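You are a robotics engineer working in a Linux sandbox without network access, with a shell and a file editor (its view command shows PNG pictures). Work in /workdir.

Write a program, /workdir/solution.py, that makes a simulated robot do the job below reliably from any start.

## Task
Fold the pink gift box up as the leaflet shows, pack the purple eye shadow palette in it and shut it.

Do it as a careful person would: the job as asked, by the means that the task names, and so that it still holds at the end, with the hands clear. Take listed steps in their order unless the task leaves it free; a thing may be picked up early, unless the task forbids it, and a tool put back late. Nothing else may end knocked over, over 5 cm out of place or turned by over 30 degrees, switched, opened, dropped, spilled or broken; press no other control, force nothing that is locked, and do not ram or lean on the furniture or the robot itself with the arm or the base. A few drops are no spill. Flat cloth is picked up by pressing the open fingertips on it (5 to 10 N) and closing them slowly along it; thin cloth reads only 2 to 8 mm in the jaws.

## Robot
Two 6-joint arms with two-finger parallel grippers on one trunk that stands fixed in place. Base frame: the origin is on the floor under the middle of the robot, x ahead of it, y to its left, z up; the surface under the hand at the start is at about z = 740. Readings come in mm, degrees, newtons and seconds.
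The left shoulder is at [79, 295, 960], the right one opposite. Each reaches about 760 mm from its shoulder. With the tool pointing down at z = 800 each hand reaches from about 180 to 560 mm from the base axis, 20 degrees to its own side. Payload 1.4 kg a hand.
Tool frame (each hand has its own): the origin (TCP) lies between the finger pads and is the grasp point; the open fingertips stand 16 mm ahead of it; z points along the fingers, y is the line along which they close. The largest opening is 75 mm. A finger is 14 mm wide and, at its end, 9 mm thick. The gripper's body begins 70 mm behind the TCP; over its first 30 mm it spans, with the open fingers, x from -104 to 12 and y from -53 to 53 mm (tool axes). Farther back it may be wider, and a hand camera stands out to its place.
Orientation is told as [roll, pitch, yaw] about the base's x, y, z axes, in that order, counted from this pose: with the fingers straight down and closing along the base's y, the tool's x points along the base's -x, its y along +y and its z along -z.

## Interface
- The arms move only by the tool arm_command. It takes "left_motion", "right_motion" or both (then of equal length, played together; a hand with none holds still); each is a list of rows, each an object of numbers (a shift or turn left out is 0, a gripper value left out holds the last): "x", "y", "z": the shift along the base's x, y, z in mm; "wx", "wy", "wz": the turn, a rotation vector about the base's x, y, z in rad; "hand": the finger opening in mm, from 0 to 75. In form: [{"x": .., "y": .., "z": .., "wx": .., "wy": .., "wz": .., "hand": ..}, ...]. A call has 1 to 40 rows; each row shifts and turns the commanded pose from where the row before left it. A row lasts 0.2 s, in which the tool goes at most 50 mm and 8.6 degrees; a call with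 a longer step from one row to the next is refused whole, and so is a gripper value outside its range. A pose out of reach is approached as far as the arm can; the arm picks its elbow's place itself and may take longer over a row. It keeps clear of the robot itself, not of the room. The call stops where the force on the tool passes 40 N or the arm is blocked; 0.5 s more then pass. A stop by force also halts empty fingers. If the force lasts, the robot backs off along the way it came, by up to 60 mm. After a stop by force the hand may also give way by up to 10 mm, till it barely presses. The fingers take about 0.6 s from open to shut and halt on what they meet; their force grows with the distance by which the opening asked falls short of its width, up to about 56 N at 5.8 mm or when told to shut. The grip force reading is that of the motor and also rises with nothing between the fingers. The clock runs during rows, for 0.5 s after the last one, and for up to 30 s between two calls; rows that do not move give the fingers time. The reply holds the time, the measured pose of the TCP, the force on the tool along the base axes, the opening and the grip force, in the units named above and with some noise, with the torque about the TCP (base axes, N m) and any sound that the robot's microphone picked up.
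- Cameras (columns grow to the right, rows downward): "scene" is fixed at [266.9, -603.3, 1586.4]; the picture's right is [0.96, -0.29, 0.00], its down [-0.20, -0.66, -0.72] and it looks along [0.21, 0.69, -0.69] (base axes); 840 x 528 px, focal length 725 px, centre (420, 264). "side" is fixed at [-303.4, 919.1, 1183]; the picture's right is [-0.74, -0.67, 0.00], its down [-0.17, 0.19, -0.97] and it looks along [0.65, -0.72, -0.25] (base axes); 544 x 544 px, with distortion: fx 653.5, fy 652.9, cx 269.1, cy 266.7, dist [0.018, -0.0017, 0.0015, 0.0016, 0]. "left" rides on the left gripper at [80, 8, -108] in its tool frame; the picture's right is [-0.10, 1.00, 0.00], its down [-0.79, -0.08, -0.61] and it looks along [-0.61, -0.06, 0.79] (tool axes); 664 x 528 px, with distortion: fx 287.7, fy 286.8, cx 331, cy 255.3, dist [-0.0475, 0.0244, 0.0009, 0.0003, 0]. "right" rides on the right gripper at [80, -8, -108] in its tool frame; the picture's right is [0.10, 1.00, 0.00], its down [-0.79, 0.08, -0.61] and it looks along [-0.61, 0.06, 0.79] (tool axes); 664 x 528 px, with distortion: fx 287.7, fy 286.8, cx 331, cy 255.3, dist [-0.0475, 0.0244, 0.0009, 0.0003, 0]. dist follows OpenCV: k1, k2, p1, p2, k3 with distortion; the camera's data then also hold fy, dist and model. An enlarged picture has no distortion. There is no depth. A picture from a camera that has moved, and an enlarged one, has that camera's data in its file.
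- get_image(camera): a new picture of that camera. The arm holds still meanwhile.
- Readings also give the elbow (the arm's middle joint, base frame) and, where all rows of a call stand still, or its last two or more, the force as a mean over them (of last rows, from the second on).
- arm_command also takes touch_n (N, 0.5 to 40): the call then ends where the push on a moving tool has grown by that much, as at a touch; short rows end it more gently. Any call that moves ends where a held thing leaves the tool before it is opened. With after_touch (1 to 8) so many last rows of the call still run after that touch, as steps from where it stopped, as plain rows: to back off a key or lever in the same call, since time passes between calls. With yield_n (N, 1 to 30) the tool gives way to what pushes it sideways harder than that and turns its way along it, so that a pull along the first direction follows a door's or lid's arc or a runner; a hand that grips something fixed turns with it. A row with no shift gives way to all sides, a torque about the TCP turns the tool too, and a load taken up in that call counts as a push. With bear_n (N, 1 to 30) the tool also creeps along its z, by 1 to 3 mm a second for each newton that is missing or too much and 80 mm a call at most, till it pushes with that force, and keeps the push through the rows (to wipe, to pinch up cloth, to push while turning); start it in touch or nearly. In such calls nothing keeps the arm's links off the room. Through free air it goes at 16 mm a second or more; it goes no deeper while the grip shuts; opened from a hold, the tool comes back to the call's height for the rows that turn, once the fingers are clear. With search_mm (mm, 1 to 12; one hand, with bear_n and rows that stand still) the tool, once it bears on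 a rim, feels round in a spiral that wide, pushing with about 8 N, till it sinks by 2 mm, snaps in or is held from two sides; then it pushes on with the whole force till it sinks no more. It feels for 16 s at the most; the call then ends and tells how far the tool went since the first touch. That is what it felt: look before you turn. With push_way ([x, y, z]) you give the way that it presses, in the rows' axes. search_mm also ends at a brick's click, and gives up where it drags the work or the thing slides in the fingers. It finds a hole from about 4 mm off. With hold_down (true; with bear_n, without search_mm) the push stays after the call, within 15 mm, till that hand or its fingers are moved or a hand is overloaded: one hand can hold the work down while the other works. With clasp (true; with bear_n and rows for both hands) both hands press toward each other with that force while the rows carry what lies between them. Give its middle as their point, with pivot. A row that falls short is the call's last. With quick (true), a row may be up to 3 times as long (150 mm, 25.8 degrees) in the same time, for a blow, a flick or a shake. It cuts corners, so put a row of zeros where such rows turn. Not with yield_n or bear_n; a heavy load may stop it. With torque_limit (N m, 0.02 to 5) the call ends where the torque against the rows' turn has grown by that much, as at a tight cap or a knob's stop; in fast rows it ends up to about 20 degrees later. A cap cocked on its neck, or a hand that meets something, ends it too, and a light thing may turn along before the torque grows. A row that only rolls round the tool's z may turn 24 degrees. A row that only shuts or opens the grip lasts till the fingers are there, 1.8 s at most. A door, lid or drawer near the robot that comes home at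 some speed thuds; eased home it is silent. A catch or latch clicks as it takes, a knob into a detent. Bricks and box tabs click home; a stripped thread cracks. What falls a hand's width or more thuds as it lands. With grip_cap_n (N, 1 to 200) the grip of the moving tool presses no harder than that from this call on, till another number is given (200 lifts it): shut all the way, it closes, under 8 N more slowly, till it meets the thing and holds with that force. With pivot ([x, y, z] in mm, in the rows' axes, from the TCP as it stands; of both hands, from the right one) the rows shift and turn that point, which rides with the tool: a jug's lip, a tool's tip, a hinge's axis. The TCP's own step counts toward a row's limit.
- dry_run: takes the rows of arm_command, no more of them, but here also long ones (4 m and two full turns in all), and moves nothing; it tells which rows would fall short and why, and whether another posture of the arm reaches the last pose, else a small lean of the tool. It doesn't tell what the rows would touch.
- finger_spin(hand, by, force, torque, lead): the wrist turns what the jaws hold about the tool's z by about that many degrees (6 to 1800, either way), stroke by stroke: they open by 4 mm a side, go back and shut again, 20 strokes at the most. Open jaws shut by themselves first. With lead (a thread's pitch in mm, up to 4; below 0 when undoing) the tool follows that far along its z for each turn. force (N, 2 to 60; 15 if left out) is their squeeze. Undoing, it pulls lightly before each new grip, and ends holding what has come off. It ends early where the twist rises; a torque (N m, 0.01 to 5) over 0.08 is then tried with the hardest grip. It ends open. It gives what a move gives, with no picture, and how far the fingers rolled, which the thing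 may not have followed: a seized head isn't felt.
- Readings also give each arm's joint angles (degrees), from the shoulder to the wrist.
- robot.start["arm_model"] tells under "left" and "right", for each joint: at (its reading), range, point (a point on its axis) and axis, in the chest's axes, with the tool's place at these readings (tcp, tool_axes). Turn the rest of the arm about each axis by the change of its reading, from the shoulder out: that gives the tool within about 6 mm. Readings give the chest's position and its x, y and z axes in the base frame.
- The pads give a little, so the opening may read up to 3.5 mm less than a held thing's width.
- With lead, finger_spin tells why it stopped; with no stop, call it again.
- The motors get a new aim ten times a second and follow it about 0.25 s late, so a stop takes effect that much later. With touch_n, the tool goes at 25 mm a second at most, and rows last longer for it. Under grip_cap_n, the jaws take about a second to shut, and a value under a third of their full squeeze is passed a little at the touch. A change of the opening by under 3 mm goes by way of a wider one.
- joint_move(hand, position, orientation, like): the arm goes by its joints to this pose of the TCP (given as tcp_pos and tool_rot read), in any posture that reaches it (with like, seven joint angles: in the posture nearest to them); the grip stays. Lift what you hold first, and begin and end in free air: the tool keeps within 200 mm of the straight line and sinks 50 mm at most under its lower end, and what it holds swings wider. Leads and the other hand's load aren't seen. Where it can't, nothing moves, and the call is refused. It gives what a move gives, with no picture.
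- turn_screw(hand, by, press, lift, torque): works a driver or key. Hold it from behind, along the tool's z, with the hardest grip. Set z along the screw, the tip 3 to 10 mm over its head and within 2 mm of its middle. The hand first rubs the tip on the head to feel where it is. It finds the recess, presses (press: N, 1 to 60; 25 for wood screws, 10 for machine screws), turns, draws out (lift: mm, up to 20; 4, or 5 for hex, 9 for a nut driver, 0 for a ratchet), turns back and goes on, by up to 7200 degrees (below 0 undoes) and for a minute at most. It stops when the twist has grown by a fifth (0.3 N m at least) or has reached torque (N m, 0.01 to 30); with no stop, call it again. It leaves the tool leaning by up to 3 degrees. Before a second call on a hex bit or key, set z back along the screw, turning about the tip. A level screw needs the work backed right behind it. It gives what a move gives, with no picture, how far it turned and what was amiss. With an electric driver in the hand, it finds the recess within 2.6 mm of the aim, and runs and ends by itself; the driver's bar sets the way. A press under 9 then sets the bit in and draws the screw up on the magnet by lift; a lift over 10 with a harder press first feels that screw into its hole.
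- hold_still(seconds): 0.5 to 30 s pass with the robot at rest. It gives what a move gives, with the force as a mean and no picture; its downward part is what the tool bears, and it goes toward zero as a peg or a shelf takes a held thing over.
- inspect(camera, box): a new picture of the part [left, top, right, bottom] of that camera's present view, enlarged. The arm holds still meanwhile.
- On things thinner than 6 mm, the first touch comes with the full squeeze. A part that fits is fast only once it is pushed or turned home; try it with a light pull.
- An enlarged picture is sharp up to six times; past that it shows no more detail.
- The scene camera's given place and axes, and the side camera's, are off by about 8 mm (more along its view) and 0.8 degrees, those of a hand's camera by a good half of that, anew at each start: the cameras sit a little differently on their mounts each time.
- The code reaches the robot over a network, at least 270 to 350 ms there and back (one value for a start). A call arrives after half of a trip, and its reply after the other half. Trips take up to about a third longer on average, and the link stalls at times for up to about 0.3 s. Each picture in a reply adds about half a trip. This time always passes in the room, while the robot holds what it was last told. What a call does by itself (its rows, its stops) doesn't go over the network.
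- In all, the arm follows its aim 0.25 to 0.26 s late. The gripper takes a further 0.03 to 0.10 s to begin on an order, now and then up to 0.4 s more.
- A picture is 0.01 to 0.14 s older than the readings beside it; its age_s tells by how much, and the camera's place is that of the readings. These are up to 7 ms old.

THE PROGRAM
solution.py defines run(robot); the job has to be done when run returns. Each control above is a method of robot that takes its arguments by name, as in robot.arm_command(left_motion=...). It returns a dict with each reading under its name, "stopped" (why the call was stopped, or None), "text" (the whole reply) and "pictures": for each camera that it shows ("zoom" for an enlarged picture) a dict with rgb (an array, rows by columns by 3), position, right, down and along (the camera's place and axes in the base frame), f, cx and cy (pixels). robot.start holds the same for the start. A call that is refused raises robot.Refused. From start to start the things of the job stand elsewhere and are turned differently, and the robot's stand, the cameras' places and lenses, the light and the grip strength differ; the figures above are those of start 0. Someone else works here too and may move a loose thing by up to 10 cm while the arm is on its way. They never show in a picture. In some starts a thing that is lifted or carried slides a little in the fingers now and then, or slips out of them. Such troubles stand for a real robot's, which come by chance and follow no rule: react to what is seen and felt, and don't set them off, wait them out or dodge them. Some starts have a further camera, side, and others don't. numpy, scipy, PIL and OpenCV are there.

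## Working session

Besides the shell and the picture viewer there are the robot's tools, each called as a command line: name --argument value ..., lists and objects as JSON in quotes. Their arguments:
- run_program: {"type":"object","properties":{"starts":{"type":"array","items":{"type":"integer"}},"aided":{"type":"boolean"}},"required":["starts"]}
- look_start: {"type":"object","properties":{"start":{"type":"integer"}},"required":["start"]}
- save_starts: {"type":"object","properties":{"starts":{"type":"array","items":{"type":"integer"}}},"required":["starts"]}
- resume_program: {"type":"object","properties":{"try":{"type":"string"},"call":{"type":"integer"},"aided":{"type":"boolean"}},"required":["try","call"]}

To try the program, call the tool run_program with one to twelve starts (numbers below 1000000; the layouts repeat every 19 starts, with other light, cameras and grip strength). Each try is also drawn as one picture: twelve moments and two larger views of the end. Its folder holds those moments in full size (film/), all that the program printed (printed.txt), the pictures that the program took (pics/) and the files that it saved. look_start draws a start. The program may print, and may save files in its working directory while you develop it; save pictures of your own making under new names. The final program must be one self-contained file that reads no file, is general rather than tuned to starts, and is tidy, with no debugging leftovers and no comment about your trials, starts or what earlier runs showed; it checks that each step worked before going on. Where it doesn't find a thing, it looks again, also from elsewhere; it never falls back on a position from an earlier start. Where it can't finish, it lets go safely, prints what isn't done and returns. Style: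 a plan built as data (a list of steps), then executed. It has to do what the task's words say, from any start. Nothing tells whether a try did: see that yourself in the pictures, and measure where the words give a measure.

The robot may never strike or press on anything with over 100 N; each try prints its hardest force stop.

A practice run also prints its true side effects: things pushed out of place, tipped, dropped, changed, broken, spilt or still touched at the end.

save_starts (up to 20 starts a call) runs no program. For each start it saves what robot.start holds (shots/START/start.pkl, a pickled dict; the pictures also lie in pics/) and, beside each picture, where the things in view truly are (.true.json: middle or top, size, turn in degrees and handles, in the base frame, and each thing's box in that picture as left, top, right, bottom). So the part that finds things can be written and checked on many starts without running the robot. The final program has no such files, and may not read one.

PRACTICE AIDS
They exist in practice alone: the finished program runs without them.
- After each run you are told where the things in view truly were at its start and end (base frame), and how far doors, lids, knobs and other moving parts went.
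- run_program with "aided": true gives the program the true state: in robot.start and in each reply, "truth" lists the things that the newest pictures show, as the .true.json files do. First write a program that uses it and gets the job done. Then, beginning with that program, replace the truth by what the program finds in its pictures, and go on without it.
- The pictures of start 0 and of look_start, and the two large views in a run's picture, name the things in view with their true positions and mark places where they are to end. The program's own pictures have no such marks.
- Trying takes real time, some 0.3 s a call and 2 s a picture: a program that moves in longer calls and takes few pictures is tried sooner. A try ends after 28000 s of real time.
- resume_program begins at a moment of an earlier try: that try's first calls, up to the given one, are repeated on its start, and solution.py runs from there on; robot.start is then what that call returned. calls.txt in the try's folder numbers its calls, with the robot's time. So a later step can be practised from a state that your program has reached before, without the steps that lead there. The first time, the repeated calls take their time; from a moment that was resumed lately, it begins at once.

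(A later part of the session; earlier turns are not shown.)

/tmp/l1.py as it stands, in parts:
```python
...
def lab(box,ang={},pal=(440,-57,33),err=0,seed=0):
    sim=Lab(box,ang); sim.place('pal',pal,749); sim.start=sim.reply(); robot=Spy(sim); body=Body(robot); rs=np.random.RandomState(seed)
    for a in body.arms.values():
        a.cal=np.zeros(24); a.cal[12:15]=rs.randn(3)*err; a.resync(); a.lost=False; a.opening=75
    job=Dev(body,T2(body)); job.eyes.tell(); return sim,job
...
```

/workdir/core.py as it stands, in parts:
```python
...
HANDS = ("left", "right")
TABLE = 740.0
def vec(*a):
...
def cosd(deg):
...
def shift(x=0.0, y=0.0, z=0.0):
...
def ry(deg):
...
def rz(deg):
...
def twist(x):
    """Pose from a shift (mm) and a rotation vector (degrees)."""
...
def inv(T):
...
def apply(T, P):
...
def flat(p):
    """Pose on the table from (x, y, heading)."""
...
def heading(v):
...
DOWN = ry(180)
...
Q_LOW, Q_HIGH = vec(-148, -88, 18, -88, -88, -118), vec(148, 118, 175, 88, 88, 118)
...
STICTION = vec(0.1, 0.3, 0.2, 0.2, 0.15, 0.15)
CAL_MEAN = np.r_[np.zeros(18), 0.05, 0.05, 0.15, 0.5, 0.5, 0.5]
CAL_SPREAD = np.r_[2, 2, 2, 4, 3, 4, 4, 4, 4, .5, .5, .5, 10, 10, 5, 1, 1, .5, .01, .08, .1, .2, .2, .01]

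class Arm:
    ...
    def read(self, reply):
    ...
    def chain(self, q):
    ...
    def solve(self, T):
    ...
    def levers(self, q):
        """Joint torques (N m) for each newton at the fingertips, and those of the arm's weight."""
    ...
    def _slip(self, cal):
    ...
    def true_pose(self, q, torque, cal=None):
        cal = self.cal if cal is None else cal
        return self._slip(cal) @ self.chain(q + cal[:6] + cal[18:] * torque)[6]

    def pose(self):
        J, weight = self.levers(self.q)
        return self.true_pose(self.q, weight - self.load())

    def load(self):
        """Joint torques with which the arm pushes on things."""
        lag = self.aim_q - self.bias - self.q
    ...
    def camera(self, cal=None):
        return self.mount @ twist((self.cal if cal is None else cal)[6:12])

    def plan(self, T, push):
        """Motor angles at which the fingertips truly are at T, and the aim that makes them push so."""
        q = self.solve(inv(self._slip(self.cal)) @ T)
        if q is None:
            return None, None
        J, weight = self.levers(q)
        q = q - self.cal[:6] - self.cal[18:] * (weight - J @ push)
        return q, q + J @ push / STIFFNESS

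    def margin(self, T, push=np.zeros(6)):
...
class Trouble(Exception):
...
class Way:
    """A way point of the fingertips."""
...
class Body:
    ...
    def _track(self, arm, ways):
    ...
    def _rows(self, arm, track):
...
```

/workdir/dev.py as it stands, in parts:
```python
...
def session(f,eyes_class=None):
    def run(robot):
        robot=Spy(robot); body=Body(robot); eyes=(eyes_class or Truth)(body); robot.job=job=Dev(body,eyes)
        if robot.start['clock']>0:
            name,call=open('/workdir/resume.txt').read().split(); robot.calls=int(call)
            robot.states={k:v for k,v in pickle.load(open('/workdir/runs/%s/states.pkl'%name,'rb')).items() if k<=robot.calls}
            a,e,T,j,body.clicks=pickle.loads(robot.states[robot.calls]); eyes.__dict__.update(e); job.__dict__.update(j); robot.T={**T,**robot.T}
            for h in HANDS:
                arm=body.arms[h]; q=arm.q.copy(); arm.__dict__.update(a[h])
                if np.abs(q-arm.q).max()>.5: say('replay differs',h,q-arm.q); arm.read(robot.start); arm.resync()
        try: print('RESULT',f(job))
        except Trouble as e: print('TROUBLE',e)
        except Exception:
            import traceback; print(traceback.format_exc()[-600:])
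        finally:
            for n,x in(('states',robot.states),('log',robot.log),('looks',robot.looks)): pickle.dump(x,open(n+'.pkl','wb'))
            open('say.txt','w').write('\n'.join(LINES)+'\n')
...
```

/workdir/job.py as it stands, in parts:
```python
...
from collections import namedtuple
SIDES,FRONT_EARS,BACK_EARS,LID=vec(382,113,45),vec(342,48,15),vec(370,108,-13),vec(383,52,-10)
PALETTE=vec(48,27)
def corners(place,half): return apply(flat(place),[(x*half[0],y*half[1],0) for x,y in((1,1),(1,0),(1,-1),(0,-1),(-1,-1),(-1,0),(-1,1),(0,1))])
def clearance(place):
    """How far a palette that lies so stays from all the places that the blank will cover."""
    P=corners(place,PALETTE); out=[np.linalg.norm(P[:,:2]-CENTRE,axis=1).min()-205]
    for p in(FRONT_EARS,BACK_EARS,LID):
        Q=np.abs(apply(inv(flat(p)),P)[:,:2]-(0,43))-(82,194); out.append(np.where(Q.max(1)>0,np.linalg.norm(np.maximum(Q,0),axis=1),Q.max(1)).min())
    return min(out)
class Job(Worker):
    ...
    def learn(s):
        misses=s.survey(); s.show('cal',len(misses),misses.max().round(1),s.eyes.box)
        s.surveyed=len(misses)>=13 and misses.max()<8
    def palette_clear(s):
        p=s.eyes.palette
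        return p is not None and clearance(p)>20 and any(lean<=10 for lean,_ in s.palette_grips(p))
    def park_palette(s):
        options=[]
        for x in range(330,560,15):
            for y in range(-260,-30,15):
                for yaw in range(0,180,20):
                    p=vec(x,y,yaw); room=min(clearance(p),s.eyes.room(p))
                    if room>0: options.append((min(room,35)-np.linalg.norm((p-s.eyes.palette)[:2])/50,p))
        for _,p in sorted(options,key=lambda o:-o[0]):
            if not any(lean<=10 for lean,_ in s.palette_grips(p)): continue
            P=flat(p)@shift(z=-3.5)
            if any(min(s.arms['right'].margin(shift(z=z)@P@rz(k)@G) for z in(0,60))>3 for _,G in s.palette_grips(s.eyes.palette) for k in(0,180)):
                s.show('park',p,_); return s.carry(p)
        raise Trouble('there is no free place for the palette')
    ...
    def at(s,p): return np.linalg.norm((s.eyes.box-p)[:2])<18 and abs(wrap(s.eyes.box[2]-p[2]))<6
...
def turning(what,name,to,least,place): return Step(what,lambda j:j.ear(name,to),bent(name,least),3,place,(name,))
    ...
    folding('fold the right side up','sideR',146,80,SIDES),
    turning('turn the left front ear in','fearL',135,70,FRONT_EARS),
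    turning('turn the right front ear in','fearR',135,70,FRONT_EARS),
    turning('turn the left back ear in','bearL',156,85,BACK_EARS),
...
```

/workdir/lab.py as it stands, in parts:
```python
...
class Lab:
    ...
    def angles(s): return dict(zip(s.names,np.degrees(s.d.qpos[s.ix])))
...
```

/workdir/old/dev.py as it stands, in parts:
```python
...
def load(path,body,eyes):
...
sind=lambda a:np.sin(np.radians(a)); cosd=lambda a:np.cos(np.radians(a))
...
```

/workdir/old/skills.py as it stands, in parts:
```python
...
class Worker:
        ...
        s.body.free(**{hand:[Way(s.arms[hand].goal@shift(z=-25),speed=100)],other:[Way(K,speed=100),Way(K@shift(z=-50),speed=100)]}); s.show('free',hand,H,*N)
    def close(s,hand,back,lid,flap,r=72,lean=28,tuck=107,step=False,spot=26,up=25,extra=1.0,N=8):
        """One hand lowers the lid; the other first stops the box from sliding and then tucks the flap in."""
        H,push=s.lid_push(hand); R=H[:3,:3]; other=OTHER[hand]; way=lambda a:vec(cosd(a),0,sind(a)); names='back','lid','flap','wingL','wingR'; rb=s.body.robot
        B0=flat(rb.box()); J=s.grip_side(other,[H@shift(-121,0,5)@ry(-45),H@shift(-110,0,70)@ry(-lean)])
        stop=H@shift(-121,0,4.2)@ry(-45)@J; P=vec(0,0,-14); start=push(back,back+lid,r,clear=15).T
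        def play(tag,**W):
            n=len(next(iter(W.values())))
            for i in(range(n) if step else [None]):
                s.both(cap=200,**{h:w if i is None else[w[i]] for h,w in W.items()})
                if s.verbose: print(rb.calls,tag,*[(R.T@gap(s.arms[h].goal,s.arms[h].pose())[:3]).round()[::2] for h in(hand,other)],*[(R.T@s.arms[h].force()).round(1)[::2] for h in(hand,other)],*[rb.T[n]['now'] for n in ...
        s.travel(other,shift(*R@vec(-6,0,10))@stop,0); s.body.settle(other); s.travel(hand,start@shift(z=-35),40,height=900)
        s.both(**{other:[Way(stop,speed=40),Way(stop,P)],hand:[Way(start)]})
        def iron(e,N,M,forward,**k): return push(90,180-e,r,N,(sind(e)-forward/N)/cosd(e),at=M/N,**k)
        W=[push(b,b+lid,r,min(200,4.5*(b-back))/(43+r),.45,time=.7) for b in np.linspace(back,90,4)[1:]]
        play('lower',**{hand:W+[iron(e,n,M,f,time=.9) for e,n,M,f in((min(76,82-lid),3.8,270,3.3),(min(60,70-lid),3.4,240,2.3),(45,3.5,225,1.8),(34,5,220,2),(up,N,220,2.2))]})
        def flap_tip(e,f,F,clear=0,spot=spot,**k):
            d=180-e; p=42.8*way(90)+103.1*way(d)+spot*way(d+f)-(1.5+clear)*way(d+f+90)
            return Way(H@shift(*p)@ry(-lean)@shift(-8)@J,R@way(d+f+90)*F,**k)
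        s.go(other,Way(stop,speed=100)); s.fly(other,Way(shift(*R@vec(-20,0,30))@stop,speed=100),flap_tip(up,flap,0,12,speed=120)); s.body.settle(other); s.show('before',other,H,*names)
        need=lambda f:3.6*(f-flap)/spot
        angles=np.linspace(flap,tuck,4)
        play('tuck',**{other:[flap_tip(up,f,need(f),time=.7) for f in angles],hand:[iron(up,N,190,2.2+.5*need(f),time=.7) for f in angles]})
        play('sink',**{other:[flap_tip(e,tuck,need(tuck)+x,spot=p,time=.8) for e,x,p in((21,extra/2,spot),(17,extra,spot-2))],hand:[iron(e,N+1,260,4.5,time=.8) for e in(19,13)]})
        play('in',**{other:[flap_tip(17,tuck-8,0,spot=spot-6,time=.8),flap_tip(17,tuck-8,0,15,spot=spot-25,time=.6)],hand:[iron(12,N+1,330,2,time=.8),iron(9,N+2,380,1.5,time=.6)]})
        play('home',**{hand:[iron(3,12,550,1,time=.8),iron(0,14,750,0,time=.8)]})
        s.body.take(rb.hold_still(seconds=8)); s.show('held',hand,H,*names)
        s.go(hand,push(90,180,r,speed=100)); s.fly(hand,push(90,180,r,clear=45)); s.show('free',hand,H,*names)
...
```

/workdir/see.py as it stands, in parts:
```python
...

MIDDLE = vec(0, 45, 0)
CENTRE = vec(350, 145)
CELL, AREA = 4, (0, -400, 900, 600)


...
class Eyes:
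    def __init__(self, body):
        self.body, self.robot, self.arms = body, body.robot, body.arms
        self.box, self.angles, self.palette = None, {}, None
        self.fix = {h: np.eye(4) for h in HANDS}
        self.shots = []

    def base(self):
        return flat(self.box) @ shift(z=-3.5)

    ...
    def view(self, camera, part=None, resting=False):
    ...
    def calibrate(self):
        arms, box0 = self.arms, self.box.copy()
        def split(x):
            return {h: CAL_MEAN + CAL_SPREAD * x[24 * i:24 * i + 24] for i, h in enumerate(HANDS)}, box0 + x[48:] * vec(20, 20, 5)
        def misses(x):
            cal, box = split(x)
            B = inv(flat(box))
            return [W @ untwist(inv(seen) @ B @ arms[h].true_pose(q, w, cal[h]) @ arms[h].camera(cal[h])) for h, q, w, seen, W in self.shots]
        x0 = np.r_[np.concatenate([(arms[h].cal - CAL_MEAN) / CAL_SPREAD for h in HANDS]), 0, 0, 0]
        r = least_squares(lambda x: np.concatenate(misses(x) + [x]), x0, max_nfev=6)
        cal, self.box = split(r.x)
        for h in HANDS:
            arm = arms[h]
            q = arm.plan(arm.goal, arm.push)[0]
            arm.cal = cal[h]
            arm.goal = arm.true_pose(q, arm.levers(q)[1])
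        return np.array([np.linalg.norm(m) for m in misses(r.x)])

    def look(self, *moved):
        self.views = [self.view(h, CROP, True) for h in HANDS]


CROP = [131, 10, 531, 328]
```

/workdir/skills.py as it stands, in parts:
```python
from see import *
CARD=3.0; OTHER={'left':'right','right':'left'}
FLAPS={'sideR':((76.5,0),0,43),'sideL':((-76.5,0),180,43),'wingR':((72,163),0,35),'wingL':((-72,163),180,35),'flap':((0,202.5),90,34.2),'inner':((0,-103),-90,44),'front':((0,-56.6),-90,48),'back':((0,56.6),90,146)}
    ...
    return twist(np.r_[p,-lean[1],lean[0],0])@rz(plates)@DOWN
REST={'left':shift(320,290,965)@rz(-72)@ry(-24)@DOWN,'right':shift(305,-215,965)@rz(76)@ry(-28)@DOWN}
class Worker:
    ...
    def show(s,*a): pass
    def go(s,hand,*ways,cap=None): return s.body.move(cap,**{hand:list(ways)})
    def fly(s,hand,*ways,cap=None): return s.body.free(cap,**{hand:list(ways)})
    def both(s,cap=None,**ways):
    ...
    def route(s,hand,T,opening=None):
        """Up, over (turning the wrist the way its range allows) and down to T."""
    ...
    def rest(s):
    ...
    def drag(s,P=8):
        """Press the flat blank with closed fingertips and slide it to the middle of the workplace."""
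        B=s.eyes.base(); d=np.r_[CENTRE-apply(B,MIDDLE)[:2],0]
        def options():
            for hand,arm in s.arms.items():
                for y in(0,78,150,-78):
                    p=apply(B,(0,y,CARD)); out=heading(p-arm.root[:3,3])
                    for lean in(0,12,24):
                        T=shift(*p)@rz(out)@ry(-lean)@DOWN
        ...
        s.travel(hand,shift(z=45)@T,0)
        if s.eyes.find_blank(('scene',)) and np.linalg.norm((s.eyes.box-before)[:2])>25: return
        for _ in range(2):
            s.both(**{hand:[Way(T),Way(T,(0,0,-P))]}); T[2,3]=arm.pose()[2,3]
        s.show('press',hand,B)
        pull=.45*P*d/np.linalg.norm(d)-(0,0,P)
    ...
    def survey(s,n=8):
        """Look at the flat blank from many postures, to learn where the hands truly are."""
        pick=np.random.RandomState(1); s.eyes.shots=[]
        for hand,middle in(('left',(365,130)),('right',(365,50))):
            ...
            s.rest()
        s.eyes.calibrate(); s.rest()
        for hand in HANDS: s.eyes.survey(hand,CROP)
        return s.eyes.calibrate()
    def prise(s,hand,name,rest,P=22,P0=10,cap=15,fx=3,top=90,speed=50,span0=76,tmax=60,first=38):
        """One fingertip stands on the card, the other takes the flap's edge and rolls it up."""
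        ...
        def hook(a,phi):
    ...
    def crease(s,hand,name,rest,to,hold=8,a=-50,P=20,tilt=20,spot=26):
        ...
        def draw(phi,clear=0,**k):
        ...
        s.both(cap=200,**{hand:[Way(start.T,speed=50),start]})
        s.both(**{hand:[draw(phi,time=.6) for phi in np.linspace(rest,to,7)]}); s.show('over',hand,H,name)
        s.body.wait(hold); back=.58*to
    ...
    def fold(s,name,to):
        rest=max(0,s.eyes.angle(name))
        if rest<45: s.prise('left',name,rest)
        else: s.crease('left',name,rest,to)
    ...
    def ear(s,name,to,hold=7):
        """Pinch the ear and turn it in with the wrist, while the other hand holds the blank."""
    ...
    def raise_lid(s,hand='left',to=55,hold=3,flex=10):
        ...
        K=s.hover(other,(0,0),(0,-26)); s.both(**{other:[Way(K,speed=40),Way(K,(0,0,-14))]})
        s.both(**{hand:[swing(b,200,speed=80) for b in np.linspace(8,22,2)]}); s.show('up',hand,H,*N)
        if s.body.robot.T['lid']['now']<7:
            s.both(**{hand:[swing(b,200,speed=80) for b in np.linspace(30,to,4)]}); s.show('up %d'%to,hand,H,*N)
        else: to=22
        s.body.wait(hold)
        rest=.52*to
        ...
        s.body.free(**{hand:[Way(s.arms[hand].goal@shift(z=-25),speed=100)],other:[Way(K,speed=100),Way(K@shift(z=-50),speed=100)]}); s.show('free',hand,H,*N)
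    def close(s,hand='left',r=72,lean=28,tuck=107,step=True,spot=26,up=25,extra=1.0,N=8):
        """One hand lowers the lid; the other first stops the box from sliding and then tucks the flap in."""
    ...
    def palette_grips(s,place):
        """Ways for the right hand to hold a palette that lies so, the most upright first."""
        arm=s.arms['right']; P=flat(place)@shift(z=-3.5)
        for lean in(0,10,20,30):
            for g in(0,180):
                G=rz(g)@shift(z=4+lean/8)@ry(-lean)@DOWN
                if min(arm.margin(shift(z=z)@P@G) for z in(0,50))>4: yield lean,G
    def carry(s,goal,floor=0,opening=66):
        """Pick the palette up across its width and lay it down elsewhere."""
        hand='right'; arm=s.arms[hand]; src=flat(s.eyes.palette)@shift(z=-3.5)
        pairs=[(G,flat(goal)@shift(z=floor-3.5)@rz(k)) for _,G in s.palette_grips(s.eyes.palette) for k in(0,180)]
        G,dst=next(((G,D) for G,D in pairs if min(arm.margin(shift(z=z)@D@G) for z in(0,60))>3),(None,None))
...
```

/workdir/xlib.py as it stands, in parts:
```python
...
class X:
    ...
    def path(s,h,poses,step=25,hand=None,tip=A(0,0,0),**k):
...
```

View /tmp/m.png

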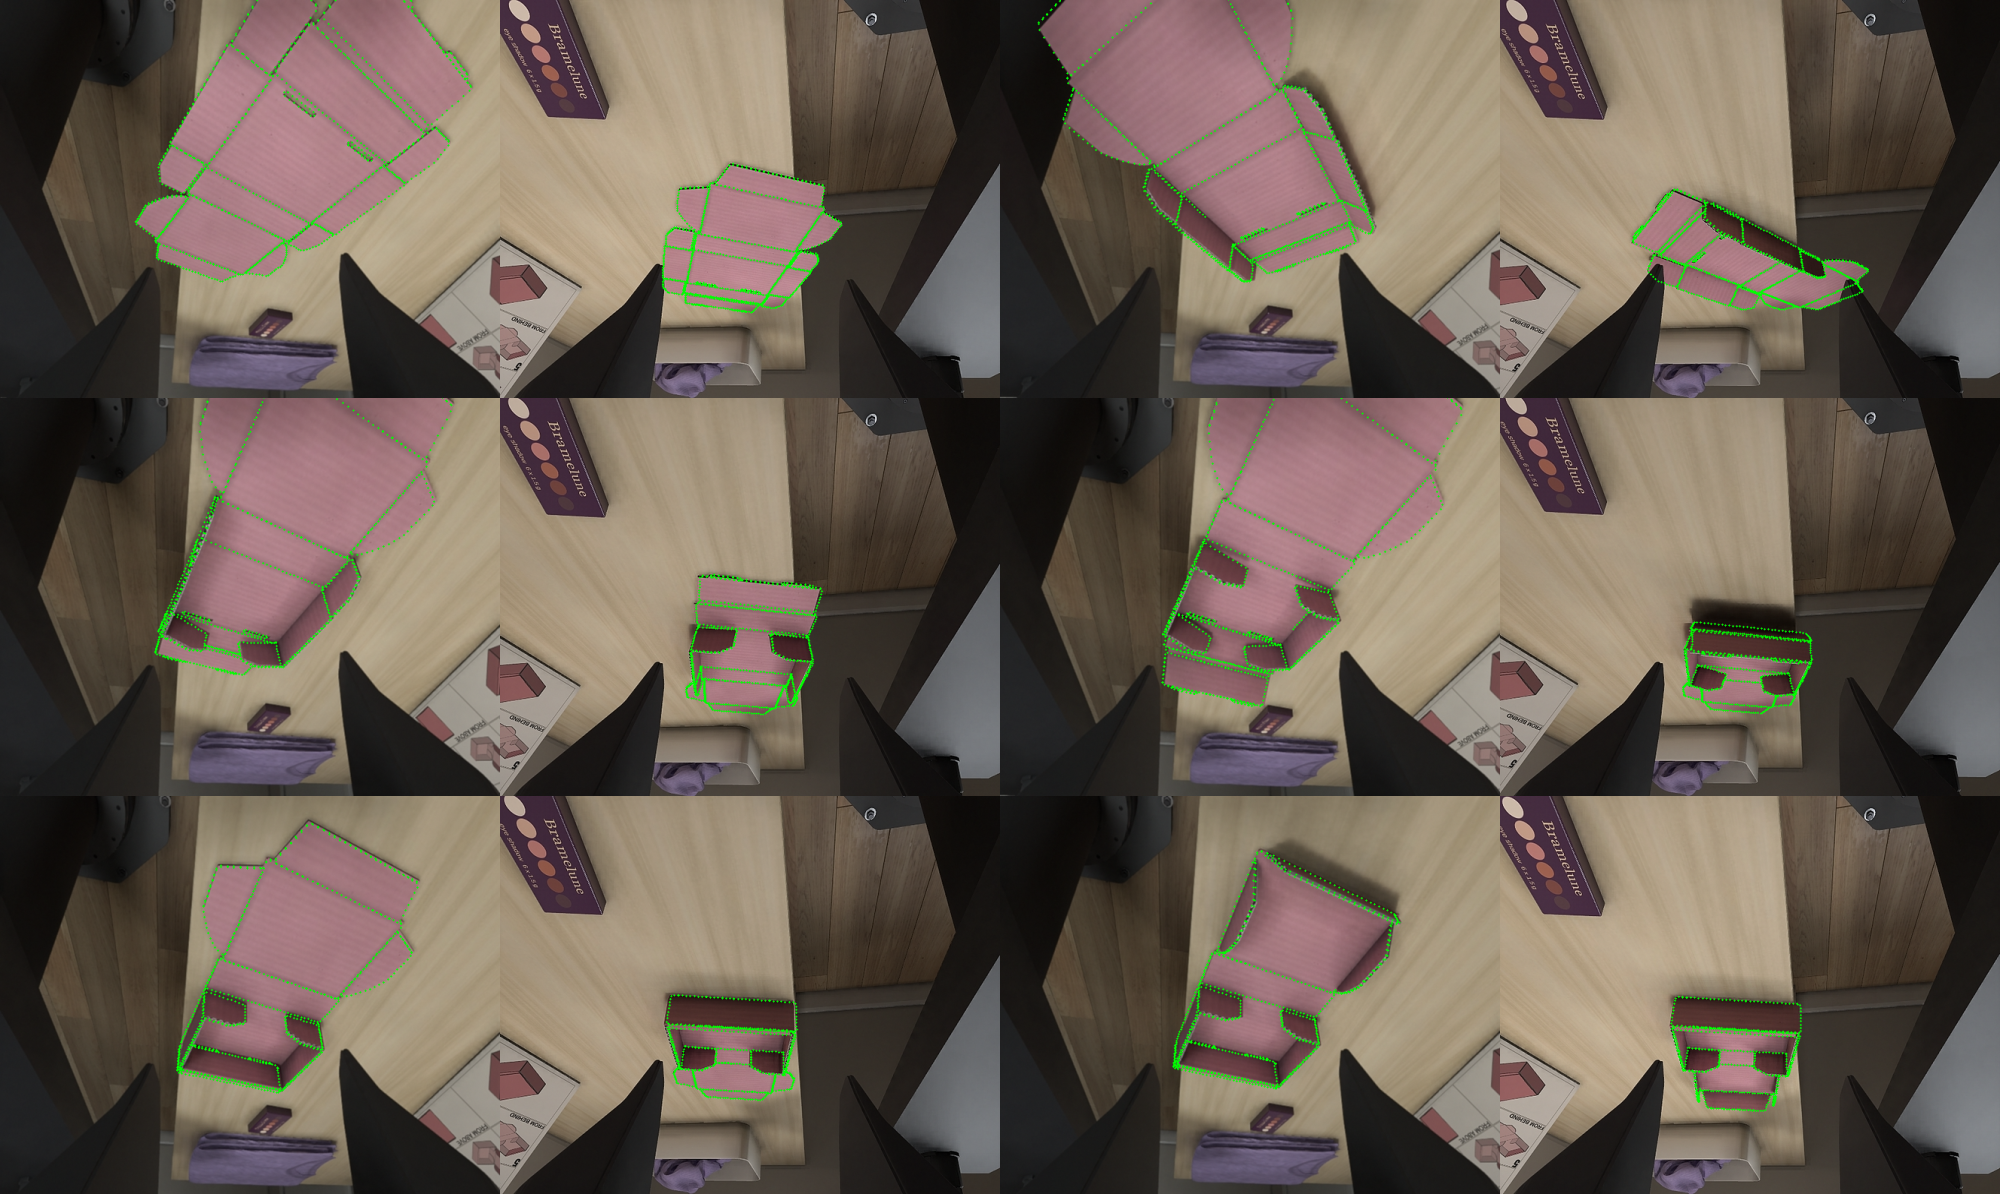

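```bash
cd /workdir && cat > /tmp/v1.py <<'E'
import sys; sys.path.insert(0,'/workdir')
from dev import *
st=pickle.load(open('shots/10/start.pkl','rb'))
arms={h:Arm(h,st) for h in HANDS}
pts=np.vstack([apply(flat(p),[(x,y,z) for x in(-120,120) for y in(-110,105) for z in(0,45)]+[(x,y,0) for x in(-70,70) for y in(-150,237)]) for p in(SIDES,FRONT_EARS,BACK_EARS,LID)])
circ=np.array([(350+200*cosd(a),145+200*sind(a),740) for a in range(0,360,15)])
lid=apply(flat(LID),[(x,y,z) for x in(-75,75) for y,z in((150,150),(60,150),(190,70))])
def rep(h,T):
    a=arms[h]; C=T@a.mount; print(h,'margin %.0f'%a.margin(T),'cam',C[:3,3].round(),C[:3,2].round(2),'q',a.solve(T).round())
    for n,P in(('box',pts),('circ',circ),('lid',lid),('pal',np.array([(x,y,750) for x in(400,560) for y in(-260,-100)]))):
        Q=apply(inv(C),P); uv=(331,255)+287*Q[:,:2]/Q[:,2:]; print('  ',n,uv.min(0).round(),uv.max(0).round())
for h in HANDS: rep(h,REST[h])
rep('left',shift(330,290,985)@rz(-76)@ry(-40)@DOWN)
rep('left',shift(330,290,965)@rz(-76)@ry(-10)@DOWN)
rep('left',shift(340,300,985)@rz(-80)@ry(-8)@DOWN)
rep('right',shift(305,-215,965)@rz(76)@ry(-28)@DOWN)
rep('right',shift(330,-190,955)@rz(80)@ry(-18)@DOWN)
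E
python3 /tmp/v1.py; grep -n "TROUBLE\|LOOK" runs/043_start14/say.txt | tail -12; grep "step\|park\|TROUBLE\|cal\|dragged" runs/043_start1/say.txt runs/043_start5/say.txt | cut -c1-150 | head -30
```

```text
left margin 17 cam [ 289.  410. 1046.] [ 0.2 -0.8 -0.5] q [  5.  -6. 110.  71.  23.  76.]
   box [148. -76.] [512. 262.]
   circ [150. -68.] [484. 232.]
   lid [295. 111.] [464. 272.]
   pal [310. 249.] [394. 283.]
right margin 24 cam [ 282. -342. 1037.] [ 0.2  0.9 -0.4] q [ 10. -11. 115.  64. -25. -64.]
   box [220. 103.] [433. 267.]
   circ [238. 145.] [450. 261.]
   lid [267. 270.] [356. 304.]
   pal [ 30. -50.] [278. 139.]
left margin 9 cam [ 304.  429. 1029.] [ 0.2 -1.  -0.2] q [ 16.  -2. 105.  79.  40.  92.]
   box [  94. -282.] [548. 191.]
   circ [ 100. -252.] [508. 161.]
   lid [292.  30.] [473. 205.]
   pal [316. 178.] [399. 208.]
left margin 15 cam [ 313.  389. 1073.] [ 0.1 -0.7 -0.7] q [ -4.  -1. 104.  74.   9.  71.]
   box [174.   7.] [488. 313.]
   circ [174.  19.] [477. 283.]
   lid [298. 152.] [464. 314.]
   pal [325. 302.] [410. 341.]
left margin 9 cam [ 331.  396. 1097.] [ 0.1 -0.7 -0.7] q [-4.  2. 97. 79.  8. 76.]
   box [183.  25.] [469. 313.]
   circ [185.  36.] [467. 285.]
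   lid [301. 157.] [456. 307.]
   pal [336. 303.] [418. 342.]
right margin 24 cam [ 282. -342. 1037.] [ 0.2  0.9 -0.4] q [ 10. -11. 115.  64. -25. -64.]
   box [220. 103.] [433. 267.]
   circ [238. 145.] [450. 261.]
   lid [267. 270.] [356. 304.]
   pal [ 30. -50.] [278. 139.]
right margin 23 cam [ 318. -304. 1048.] [ 0.1  0.8 -0.6] q [ 20.   0. 106.  65. -16. -59.]
   box [218. 126.] [429. 305.]
   circ [230. 170.] [450. 301.]
   lid [257. 307.] [356. 345.]
   pal [ 39. -43.] [284. 154.]
38:   LOOK 150 t=345 [384. 102.  43.] sideR=42
41:154 TROUBLE the fingers missed the edge
42:   LOOK 159 t=366 [371.  90.  42.] sideR=46
44:   LOOK 167 t=387 [383. 105.  43.] sideR=46
47:   LOOK 177 t=419 [384. 104.  43.] sideR=82
49:   LOOK 187 t=442 [341.  42.  13.] fearL=-0
51:188 TROUBLE the right arm cannot reach [286. -66. 796.]
52:   LOOK 193 t=456 [341.  42.  13.] fearL=-0
54:194 TROUBLE the right arm cannot reach [286. -66. 796.]
55:   LOOK 199 t=470 [341.  42.  13.] fearL=-0
57:200 TROUBLE the right arm cannot reach [286. -66. 796.]
58:   LOOK 205 t=483 [341.  42.  13.] fearL=-0
runs/043_start1/say.txt:0 step find the blank
runs/043_start1/say.txt:3 step slide the blank to the middle
runs/043_start1/say.txt:   8 dragged [-114.   69.    4.] tilt 2 F [ -4.  -0. -10.] w 0.2 g 43 
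runs/043_start1/say.txt:12 step slide the blank to the middle
runs/043_start1/say.txt:   17 dragged [-26.  75.   4.] tilt 2 F [-4.  0. -9.] w 0.0 g 38 
runs/043_start1/say.txt:21 step measure the arms
runs/043_start1/say.txt:59 cal 18 2.8 [355.3  84.7   3.3]
runs/043_start1/say.txt:65 step put the palette aside
runs/043_start1/say.txt:65 park [ 495. -110.   80.] 18.33738968605452
runs/043_start1/say.txt:81 step put the palette aside
runs/043_start1/say.txt:81 park [ 495. -110.   80.] 20.621782047862222
runs/043_start1/say.txt:95 step put the palette aside
runs/043_start1/say.txt:95 park [ 495. -110.   80.] 20.641256548256777
runs/043_start1/say.txt:111 step put the palette aside
runs/043_start1/say.txt:111 park [ 495. -110.   80.] 20.633558095481504
runs/043_start5/say.txt:0 step find the blank
runs/043_start5/say.txt:3 step slide the blank to the middle
runs/043_start5/say.txt:   8 dragged [ 51. 144.   3.] tilt 1 F [ 2.  3. -8.] w 0.1 g 36 
runs/043_start5/say.txt:12 step measure the arms
runs/043_start5/say.txt:50 cal 18 2.6 [374.6 103.   38.4]
runs/043_start5/say.txt:56 step put the palette aside
runs/043_start5/say.txt:56 TROUBLE there is no free place for the palette
runs/043_start5/say.txt:60 step put the palette aside
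runs/043_start5/say.txt:60 TROUBLE there is no free place for the palette
runs/043_start5/say.txt:64 step put the palette aside
runs/043_start5/say.txt:64 TROUBLE there is no free place for the palette
runs/043_start5/say.txt:68 step put the palette aside
runs/043_start5/say.txt:68 TROUBLE there is no free place for the palette
```

```bash
cd /workdir && python3 - <<'E'
import re
s=open('skills.py').read()
s=s.replace("REST={'left':shift(320,290,965)@rz(-72)@ry(-24)@DOWN,'right':shift(305,-215,965)@rz(76)@ry(-28)@DOWN}","REST={'left':shift(340,290,975)@rz(-80)@ry(-8)@DOWN,'right':shift(320,-200,960)@rz(78)@ry(-26)@DOWN}")
s=s.replace("""        s.both(**{hand:[swing(b,200,speed=80) for b in np.linspace(8,22,2)]}); s.show('up',hand,H,*N)
        if s.body.robot.T['lid']['now']<7:
            s.both(**{hand:[swing(b,200,speed=80) for b in np.linspace(30,to,4)]}); s.show('up %d'%to,hand,H,*N)
        else: to=22
""","""        s.both(**{hand:[swing(b,200,speed=80) for b in np.linspace(8,to,6)]}); s.show('up %d'%to,hand,H,*N)
""")
s=s.replace("for hand in HANDS: s.eyes.survey(hand,CROP)","for hand in HANDS: s.eyes.survey(hand,CROP[hand])")
open('skills.py','w').write(s)
s=open('see.py').read()
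s=s.replace("self.view(h, CROP, True)","self.view(h, CROP[h], True)").replace("CROP = [131, 10, 531, 328]",'CROP = {"left": [120, 0, 540, 334], "right": [185, 80, 485, 319]}')
open('see.py','w').write(s)
E
cat > ghost.py <<'E'
"""kinematic rehearsal of the skills (development only)"""
from dev import *
ST=pickle.load(open('/workdir/shots/10/start.pkl','rb'))
class R0:
    start=ST; Refused=Trouble; calls=0
    class T0(dict):
        def __missing__(s,k): return {'now':0}
    T=T0()
    def box(s): return vec(0,0,0)
class Ghost(Body):
    def move(s,cap=None,**ways):
        for h,w in ways.items():
            arm=s.arms[h]; _,st=s._rows(arm,s._track(arm,w))
            for T,_,_,want,_ in st:
                m=np.minimum(want-Q_LOW,Q_HIGH-want); k=m.argmin()
                if m[k]<s.least[0]: s.least=(m[k],h[0]+str(k+1))
            arm.goal,arm.push,arm.opening,arm.aim_q,arm.drag=st[-1]; arm.q=arm.plan(arm.goal,arm.push)[0]; arm.width=s.w
        return True
    def wait(s,t): pass
    def settle(s,*a,**k): pass
class G(Job):
    def travel(s,hand,T,opening=None):
        s.route(hand,T,opening); arm=s.arms[hand]; arm.goal=T; arm.push=np.zeros(6); arm.aim_q=arm.q=arm.plan(T,arm.push)[0]
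        if arm.q is None: raise Trouble('x')
def rehearse(act,box,ang,w=56,pal=None,cal=None):
    b=Ghost(R0()); b.least=(99,''); b.w=w; e=Eyes(b); e.box=vec(*box); e.angles=ang; e.palette=pal; j=G(b,e)
    for h in HANDS:
        if cal: b.arms[h].cal=cal[h]
        b.arms[h].goal=REST[h]
    try: act(j)
    except Trouble as x: return -9,str(x)[:9]
    return b.least
def table(name,act,p,ang,xs=(-20,0,20),ys=(-25,0,25),yaws=(-10,0,10),**k):
    print(name,p,'rows y',ys,'groups yaw',yaws,'cols x',xs)
    for dy in ys: print('  ',' | '.join(' '.join('%3.0f%-2s'%(lambda r:(r[0],r[1] if r[0]>-9 else '--'))(rehearse(act,p+vec(dx,dy,dw),ang,**k)) for dx in xs) for dw in yaws))
E
cat > /tmp/g1.py <<'E'
import sys; sys.path.insert(0,'/workdir')
from ghost import *
a=dict(sideL=82,sideR=82)
for n in('fearL','fearR'): table(n,lambda j:j.ear(n,135),FRONT_EARS,a)
for n in('bearL','bearR'): table(n,lambda j:j.ear(n,156),BACK_EARS,a)
table('lift',Job.lift_inner,BACK_EARS,a)
table('shovel',Job.shovel,BACK_EARS,dict(a,inner=14,top=3))
table('nip',Job.nip,LID,dict(a,inner=16,top=4,front=48))
table('roll',Job.roll,LID,dict(a,inner=5,top=58,front=38))
E
time python3 /tmp/g1.py
```

```text
fearL [342.  48.  15.] rows y (-25, 0, 25) groups yaw (-10, 0, 10) cols x (-20, 0, 20)
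    -9--  -9--  -9-- |   7r6  10r6  12r6 |  21r6  24r6  25r6
    -9--  -9--  -9-- |   3r6   6r6   8r6 |  18r6  20r6  22r6
    -9--  -9--  -9-- |  -9--   2r6   5r6 |  14r6  16r6  18r6
fearR [342.  48.  15.] rows y (-25, 0, 25) groups yaw (-10, 0, 10) cols x (-20, 0, 20)
    28r4  25r4  21r4 |  25r4  21r4  16r4 |  21r4  16r4  10r4
    25r4  21r4  16r4 |  21r4  16r4   9r4 |  16r4  10r4  -9--
    21r4  16r4  10r4 |  16r4   9r4  -9-- |   8r4  -9--  -9--
bearL [370. 108. -13.] rows y (-25, 0, 25) groups yaw (-10, 0, 10) cols x (-20, 0, 20)
    40l3  42l6  42l6 |  28l6  29l6  30l6 |  14l6  15l6  17l6
    39l3  44l3  46l4 |  32l3  35l6  35l6 |  20l6  21l6  22l6
    39l3  44l3  47l4 |  32l3  37l3  40l6 |  26l3  27l6  28l6
bearR [370. 108. -13.] rows y (-25, 0, 25) groups yaw (-10, 0, 10) cols x (-20, 0, 20)
    31l4  28l4  24l4 |  33l4  30l4  26l4 |  30l6  31l6  29l4
    30l6  29l6  26l4 |  34l4  31l4  28l4 |  33l6  34l4  30l4
    27l6  26l6  25l6 |  35l6  33l4  30l4 |  36l6  35l4  32l4
lift [370. 108. -13.] rows y (-25, 0, 25) groups yaw (-10, 0, 10) cols x (-20, 0, 20)
    33l4  30l4  27l4 |  30l4  27l4  24l4 |  27l4  24l4  20l4
    36l4  34l4  31l4 |  33l4  31l4  28l4 |  31l4  28l4  25l4
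    39l4  37l4  34l4 |  36l4  34l4  31l4 |  34l4  32l4  28l4
shovel [370. 108. -13.] rows y (-25, 0, 25) groups yaw (-10, 0, 10) cols x (-20, 0, 20)
    21r3  26r3  31r3 |  34r3  39r3  44r3 |  42r5  42r5  41r5
    24r3  28r3  33r3 |  35r3  40r3  45r3 |  44r5  43r5  43r5
    27r3  31r3  35r3 |  37r3  42r3  47r3 |  45r5  45r5  44r5
nip [383.  52. -10.] rows y (-25, 0, 25) groups yaw (-10, 0, 10) cols x (-20, 0, 20)
    18r4  15r4  12r4 |  18r4  15r4  12r4 |  18r4  15r4  11r4
    15r4  12r4   8r4 |  14r4  11r4   7r4 |  14r4  10r4   6r4
    11r4   7r4   2r4 |  10r4   6r4  -9-- |   9r4   4r4  -9--
roll [383.  52. -10.] rows y (-25, 0, 25) groups yaw (-10, 0, 10) cols x (-20, 0, 20)
    28r3  31r4  28r4 |  32r4  29r4  26r4 |  30r4  27r4  23r4
    29r3  28r4  25r4 |  29r4  26r4  23r4 |  27r4  24r4  20r4
    28r4  25r4  22r4 |  26r4  23r4  18r4 |  23r4  19r4  14r4
real	0m54.360s
user	0m52.244s
sys	0m0.255s
```

```bash
cd /workdir && cat > /tmp/g2.py <<'E'
import sys; sys.path.insert(0,'/workdir')
from ghost import *
a=dict(sideL=90,sideR=90,front=90,top=90,inner=90)
k=dict(xs=(-20,0,20),ys=(-20,0,20))
table('wingL',lambda j:(j.fold('wingL',160),j.eyes.angles.update(wingL=14),j.fold('wingL',160),j.eyes.angles.update(wingL=55),j.fold('wingL',160),j.eyes.angles.update(wingL=0)),LID,dict(a),w=60,**k)
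table('wingR',lambda j:(j.fold('wingR',160),j.eyes.angles.update(wingR=14),j.fold('wingR',160),j.eyes.angles.update(wingR=55),j.fold('wingR',160),j.eyes.angles.update(wingR=0)),LID,dict(a),w=60,**k)
table('raise',Job.raise_lid,LID,dict(a,flap=66),**k)
table('stand',Job.stand_back,LID,dict(a,flap=66,back=25),**k)
table('close',Job.close,LID,dict(a,flap=66,back=50),**k)
table('pack',Job.pack,LID,dict(a,flap=66,back=50),w=53,pal=vec(480,-200,80),**k)
E
time python3 /tmp/g2.py; python3 - <<'E'
import json,glob
for n in range(19):
    T={}
    for f in glob.glob('/workdir/shots/%d/pics/*.true.json'%n):
        d=json.load(open(f))
        for t in (d if isinstance(d,list) else d.get('things',d)): T[t['name']]=t
    o=[]
    for k,t in T.items():
        if k.startswith('pink gift box '): continue
        o.append('%s %s %s'%(k.split()[-1][:5],[round(x) for x in t.get('centre',t.get('top',[0]))[:2]],round(t.get('yaw',0))))
    print(n,' | '.join(sorted(o)))
E
```

```text
wingL [383.  52. -10.] rows y (-20, 0, 20) groups yaw (-10, 0, 10) cols x (-20, 0, 20)
     4l4  -9--  -9-- |  11l4   7l4   3l4 |  15l4  13l6  11l4
     6l4   2l4  -9-- |  11l4   8l4   4l4 |  17l6  14l4  11l4
     7l4   3l4  -9-- |  12l4   8l4   4l4 |  17l4  14l4  11l4
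wingR [383.  52. -10.] rows y (-20, 0, 20) groups yaw (-10, 0, 10) cols x (-20, 0, 20)
    28l4  23l4  16l4 |  33l4  29l4  25l4 |  33l3  34l4  30l4
    29l4  24l4  18l4 |  34l3  31l4  26l4 |  31l3  35l3  32l4
    29l4  25l4  19l4 |  32l3  32l4  28l4 |  28l3  33l3  33l4
raise [383.  52. -10.] rows y (-20, 0, 20) groups yaw (-10, 0, 10) cols x (-20, 0, 20)
    19l4  16l4  13l4 |  17l4  15l4  12l4 |  15l4  13l4  11l4
    21l4  19l4  16l4 |  19l4  17l4  15l4 |  17l4  15l4  13l4
    24l4  21l4  16l4 |  22l4  20l4  17l4 |  19l4  18l4  15l4
stand [383.  52. -10.] rows y (-20, 0, 20) groups yaw (-10, 0, 10) cols x (-20, 0, 20)
    10l4   5l4  -9-- |  26l4  23l4  19l4 |  41l4  39l4  36l4
     7l4   2l4  -9-- |  22l4  19l4  16l4 |  37l4  35l4  33l4
     4l4  -9--  -9-- |  19l4  16l4  13l4 |  33l4  31l4  29l4
close [383.  52. -10.] rows y (-20, 0, 20) groups yaw (-10, 0, 10) cols x (-20, 0, 20)
    14l4   9l4   2l4 |  29l4  26l4  22l4 |  29l4  27l4  24l4
    11l4   6l4  -9-- |  27l4  24l4  21l4 |  31l4  29l4  26l4
     9l4   3l4  -9-- |  24l4  21l4  17l4 |  33l4  30l4  27l4
pack [383.  52. -10.] rows y (-20, 0, 20) groups yaw (-10, 0, 10) cols x (-20, 0, 20)
    27r4  23r4  19r4 |  25r4  22r4  17r4 |  24r4  20r4  15r4
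    24r4  20r4  14r4 |  22r4  18r4  11r4 |  20r4  15r4   7r4
    20r4  15r4   5r3 |  18r4  12r4  21r4 |  15r4   7r4  23r4
0 box [512, 181] 116 | palet [484, -55] 96 | t-shi [486, -329] -91
1 box [472, 84] -2 | palet [620, -92] -170 | t-shi [536, -329] -91
2 box [491, 48] -30 | palet [400, -135] -95 | t-shi [486, -379] -91
3 box [273, 123] -31 | palet [321, -181] 144 | t-shi [386, -429] -91
4 box [513, 2] 29 | palet [430, -174] 120 | t-shi [469, -484] -89
5 box [384, 36] 40 | palet [224, -192] 172
6 box [334, 159] -1 | palet [238, -63] -179
7 box [373, 186] -96 | palet [352, -36] 166 | t-shi [369, -284] -89
8 box [503, 232] -117 | palet [589, -35] 179 | t-shi [536, -329] -91
9 box [454, 136] -83 | palet [440, -57] 33 | t-shi [486, -329] -91
10 baske [575, 540] -180 | box [517, 168] 160 | palet [614, -155] -30 | t-shi [536, -429] -91 | t-shi [597, 548] 0
11 box [536, 79] 73 | palet [511, -124] -180 | t-shi [486, -379] -91
12 box [532, 152] 77 | palet [531, -70] -16 | t-shi [486, -329] -91
13 box [422, 172] -52 | palet [438, -26] 172 | t-shi [436, -329] -91
14 box [420, 82] -128 | palet [325, -142] 160 | t-shi [436, -379] -91
15 box [429, 185] 82 | palet [258, -57] 150
16 box [382, 210] -126 | palet [445, -50] -145 | t-shi [436, -329] -91
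17 box [513, 175] -70 | palet [409, -126] -148 | t-shi [536, -379] -91
18 baske [425, 490] -180 | box [462, 74] 104 | palet [426, -235] -69 | t-shi [386, -479] -91 | t-shi [447, 498] 0
real	0m52.119s
user	0m49.932s
sys	0m0.266s
```

```bash
cd /workdir && cp core.py see.py skills.py job.py dev.py old/ && python3 - <<'E'
def sub(f,*pairs):
    s=open(f).read()
    for a,b in pairs:
        assert a in s,(f,a); s=s.replace(a,b)
    open(f,'w').write(s)
sub('core.py',
("0.15, 0.5, 0.5, 0.5]\n","0.15, 0.5, 0.5, 0.5, 0]\n"),(".2, .2, .01]",".2, .2, .01, 3]"),
("self.chain(q + cal[:6] + cal[18:] * torque)[6]","self.chain(q + cal[:6] + cal[18:24] * torque)[6] @ shift(z=cal[24])"),
("        return self.mount @ twist((self.cal if cal is None else cal)[6:12])","        cal = self.cal if cal is None else cal\n        return shift(z=-cal[24]) @ self.mount @ twist(cal[6:12])"),
("q = self.solve(inv(self._slip(self.cal)) @ T)","q = self.solve(inv(self._slip(self.cal)) @ T @ shift(z=-self.cal[24]))"),
("self.cal[18:] * (weight","self.cal[18:24] * (weight"),
("""    def pose(self):
        J, weight = self.levers(self.q)
        return self.true_pose(self.q, weight - self.load())
""","""    def pose(self):
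        return self.true_pose(self.q, self.strain())

    def strain(self):
        return self.levers(self.q)[1] - self.load()
"""))
sub('see.py',
("        self.shots = []\n","        self.shots, self.touches = [], []\n"),
("return flat(self.box) @ shift(z=-3.5)","return flat(self.box)"),
("x[24 * i:24 * i + 24] for i, h in enumerate(HANDS)}, box0 + x[48:] * vec(20, 20, 5)","part for h, part in zip(HANDS, np.split(x[3:], 2))}, box0 + x[:3] * vec(20, 20, 5)"),
("for h, q, w, seen, W in self.shots]\n","for h, q, w, seen, W in self.shots] + [\n                [(apply(arms[h].true_pose(q, w, cal[h]), FINGER_ENDS)[:, 2].min() - TABLE - CARD) / 0.5] for h, q, w in self.touches]\n"),
("x0 = np.r_[np.concatenate([(arms[h].cal - CAL_MEAN) / CAL_SPREAD for h in HANDS]), 0, 0, 0]","x0 = np.r_[0, 0, 0, np.concatenate([(arms[h].cal - CAL_MEAN) / CAL_SPREAD for h in HANDS])]"),
("MIDDLE = vec(0, 45, 0)\n","MIDDLE = vec(0, 45, 0)\nCARD = 3.0\nFINGER_ENDS = np.array([(x, y, 0) for x in (-7, 7) for y in (-8, 8)])\n"))
sub('skills.py',
("CARD=3.0; OTHER","OTHER"),
("pick=np.random.RandomState(1); s.eyes.shots=[]","pick=np.random.RandomState(1); s.eyes.shots,s.eyes.touches=[],[]"),
("""        return s.eyes.calibrate()
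""","""        for hand in HANDS: s.touch(hand); s.rest()
        return s.eyes.calibrate()
    def touch(s,hand):
        \"\"\"Feel the height of the flat blank, lightly and then hard.\"\"\"
        arm=s.arms[hand]; p=apply(s.eyes.base(),MIDDLE)+(10,-55,CARD)
        T=shift(*p)@rz(heading(p-arm.root[:3,3]))@ry(-12)@DOWN
        s.travel(hand,shift(z=15)@T,0); s.both(**{hand:[Way(T,speed=40)]})
        for P in(6,12,22):
            s.both(**{hand:[Way(T,(0,0,-P))]}); s.eyes.touches.append((hand,arm.q.copy(),arm.strain())); s.show('holder',hand,s.eyes.base())
        s.go(hand,Way(T,speed=100)); s.fly(hand,Way(shift(z=20)@T,speed=100))
"""),
("span0=76,tmax=60","span0=76,tmax=33"),
("""        for _ in range(2):
            if s.go(hand,Way(span(a,-3,edge-8-a),down(P,-fx),at=at(a+22)),Way(span(a,-3,edge-8-a),down(P,-fx),opening=0,at=at(a+22),time=.4),cap=cap): break
""","""        least=max(0,round(hook(edge-8-arm.width,top)[1]-8)) if name=='flap' and rest>5 else 0
        for _ in range(2):
            if s.go(hand,Way(span(a,-3,edge-8-a),down(P,-fx),at=at(a+22)),Way(span(a,-3,edge-8-a),down(P,-fx),opening=least,at=at(a+22),time=.4),cap=cap): break
"""),
("s.both(**{hand:[draw(phi,time=.6) for phi in np.linspace(rest,to,7)]})","s.both(**{hand:[start]+[draw(phi,time=.6) for phi in np.linspace(rest,to,7)]})"),
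("if rest<45: s.prise","if rest<33: s.prise"),
("P=flat(place)@shift(z=-3.5)\n        for lean in(0,10,20,30):","P=flat(place)\n        for lean in(0,10,-10,20,-18,30):"),
("shift(z=4+lean/8)","shift(z=4+abs(lean)/8)"),
("src=flat(s.eyes.palette)@shift(z=-3.5)","src=flat(s.eyes.palette)"),("shift(z=floor-3.5)","shift(z=floor)"),
("step=True,spot=26","step=False,spot=26"))
sub('job.py',
("SIDES,FRONT_EARS,BACK_EARS,LID=vec(382,113,45),vec(342,48,15),vec(370,108,-13),vec(383,52,-10)","SIDES,LEFT_EAR,RIGHT_EAR,BACK_EARS,LID=vec(382,113,45),vec(340,48,23),vec(336,44,16),vec(370,108,-13),vec(376,50,-5)"),
("for p in(FRONT_EARS,BACK_EARS,LID)","for p in(LEFT_EAR,RIGHT_EAR,BACK_EARS,LID)"),
("70,FRONT_EARS),\n    turning('turn the right","70,LEFT_EAR),\n    turning('turn the right"),("70,FRONT_EARS","70,RIGHT_EAR"),
("146","153"),
("misses.max().round(1),s.eyes.box)","misses.max().round(1),s.eyes.box,misses[-6:],*[(s.arms[h].cal[18:]*100).round() for h in HANDS])"),
("len(misses)>=13","len(misses)>=19"),
("clearance(p)>20 and any(lean<=10 for lean,_ in s.palette_grips(p))","clearance(p)>8 and s.can_carry(p,LID,20)"),
("""            if not any(lean<=10 for lean,_ in s.palette_grips(p)): continue
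            P=flat(p)@shift(z=-3.5)
            if any(min(s.arms['right'].margin(shift(z=z)@P@rz(k)@G) for z in(0,60))>3 for _,G in s.palette_grips(s.eyes.palette) for k in(0,180)):
""","""            if s.can_carry(p,LID,10,8) and s.can_carry(s.eyes.palette,p,30):
"""),
("if room>0:","if room>14:"),
("    def park_palette(s):","""    def can_carry(s,a,b,most,spare=3):
        return any(abs(lean)<=most and min(s.arms['right'].margin(shift(z=z)@flat(b)@rz(k)@G) for z in(0,60))>spare for lean,G in s.palette_grips(a) for k in(0,180))
    def park_palette(s):"""))
E
sed -i 's/FRONT_EARS/LEFT_EAR/' /tmp/v1.py; sed -i 's/a.cal=np.zeros(24)/a.cal=np.zeros(25)/' /tmp/l1.py
cat > /tmp/g3.py <<'E'
import sys; sys.path.insert(0,'/workdir')
from ghost import *
import json,glob
for n in range(19):
    T={}
    for f in glob.glob('/workdir/shots/%d/pics/*.true.json'%n):
        d=json.load(open(f))
        for t in (d if isinstance(d,list) else d.get('things',d)): T.setdefault(t['name'],t)
    pal=T['purple eye shadow palette']; pal=vec(*pal['centre'][:2],pal['yaw']); sh=T.get('folded lilac t-shirt')
    b=Ghost(R0()); b.least=(99,''); b.w=53; e=Eyes(b); e.box=LID; e.palette=pal; j=G(b,e)
    for h in HANDS: b.arms[h].goal=REST[h]
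    y=sh['centre'][1]+143 if sh and sh['centre'][1]<0 else -400
    def room(p):
        P=corners(p,PALETTE); return min(P[:,1].min()-y,555-P[:,0].max(),P[:,0].min()-290)
    e.room=room; out=''
    if not j.palette_clear():
        try: j.park_palette(); out='-> %s clear %.0f room %.0f'%(e.palette,clearance(e.palette),room(e.palette))
        except Trouble as x: out=x
    print(n,pal.round(),round(clearance(pal)),out,j.palette_clear(),sh and sh['size'])
E
time python3 /tmp/g3.py
```

```text
0 [484. -55.  96.] -19 -> [ 480. -125.   40.] clear 18 room 14 True [286.0, 372.0, 20.0]
1 [ 620.  -92. -170.] 95 -> [ 480. -125.   40.] clear 18 room 14 True [286.0, 372.0, 20.0]
2 [ 400. -135.  -95.] -17 -> [ 420. -170.    0.] clear 37 room 44 True [286.0, 372.0, 20.0]
3 [ 321. -181.  144.] 7 -> [ 375. -185.    0.] clear 35 room 37 True [286.0, 372.0, 20.0]
4 [ 430. -174.  120.] 13  True [286.0, 372.0, 20.0]
5 [ 224. -192.  172.] 54 -> [ 360. -215.   80.] clear 44 room 35 True None
6 [ 238.  -63. -179.] -14 -> [ 375. -185.    0.] clear 35 room 37 True None
7 [352. -36. 166.] -76 there is no free place for the palette False [286.0, 372.0, 20.0]
8 [589. -35. 179.] 40 -> [ 480. -125.   40.] clear 18 room 14 True [286.0, 372.0, 20.0]
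9 [440. -57.  33.] -42 -> [ 480. -125.   40.] clear 18 room 14 True [286.0, 372.0, 20.0]
10 [ 614. -155.  -30.] 122 -> [ 480. -200.   80.] clear 44 room 39 True [286.0, 372.0, 20.0]
11 [ 511. -124. -180.] 17  True [286.0, 372.0, 20.0]
12 [531. -70. -16.] 11  True [286.0, 372.0, 20.0]
13 [438. -26. 172.] -62 -> [ 480. -125.   40.] clear 18 room 14 True [286.0, 372.0, 20.0]
14 [ 325. -142.  160.] -2 -> [ 420. -170.    0.] clear 37 room 44 True [286.0, 372.0, 20.0]
15 [258. -57. 150.] -32 -> [ 375. -185.    0.] clear 35 room 37 True None
16 [ 445.  -50. -145.] -47 -> [ 480. -125.   40.] clear 18 room 14 True [286.0, 372.0, 20.0]
17 [ 409. -126. -148.] -12 -> [ 420. -170.    0.] clear 37 room 44 True [286.0, 372.0, 20.0]
18 [ 426. -235.  -69.] 74  True [286.0, 372.0, 20.0]
real	0m15.555s
user	0m15.316s
sys	0m0.156s
```

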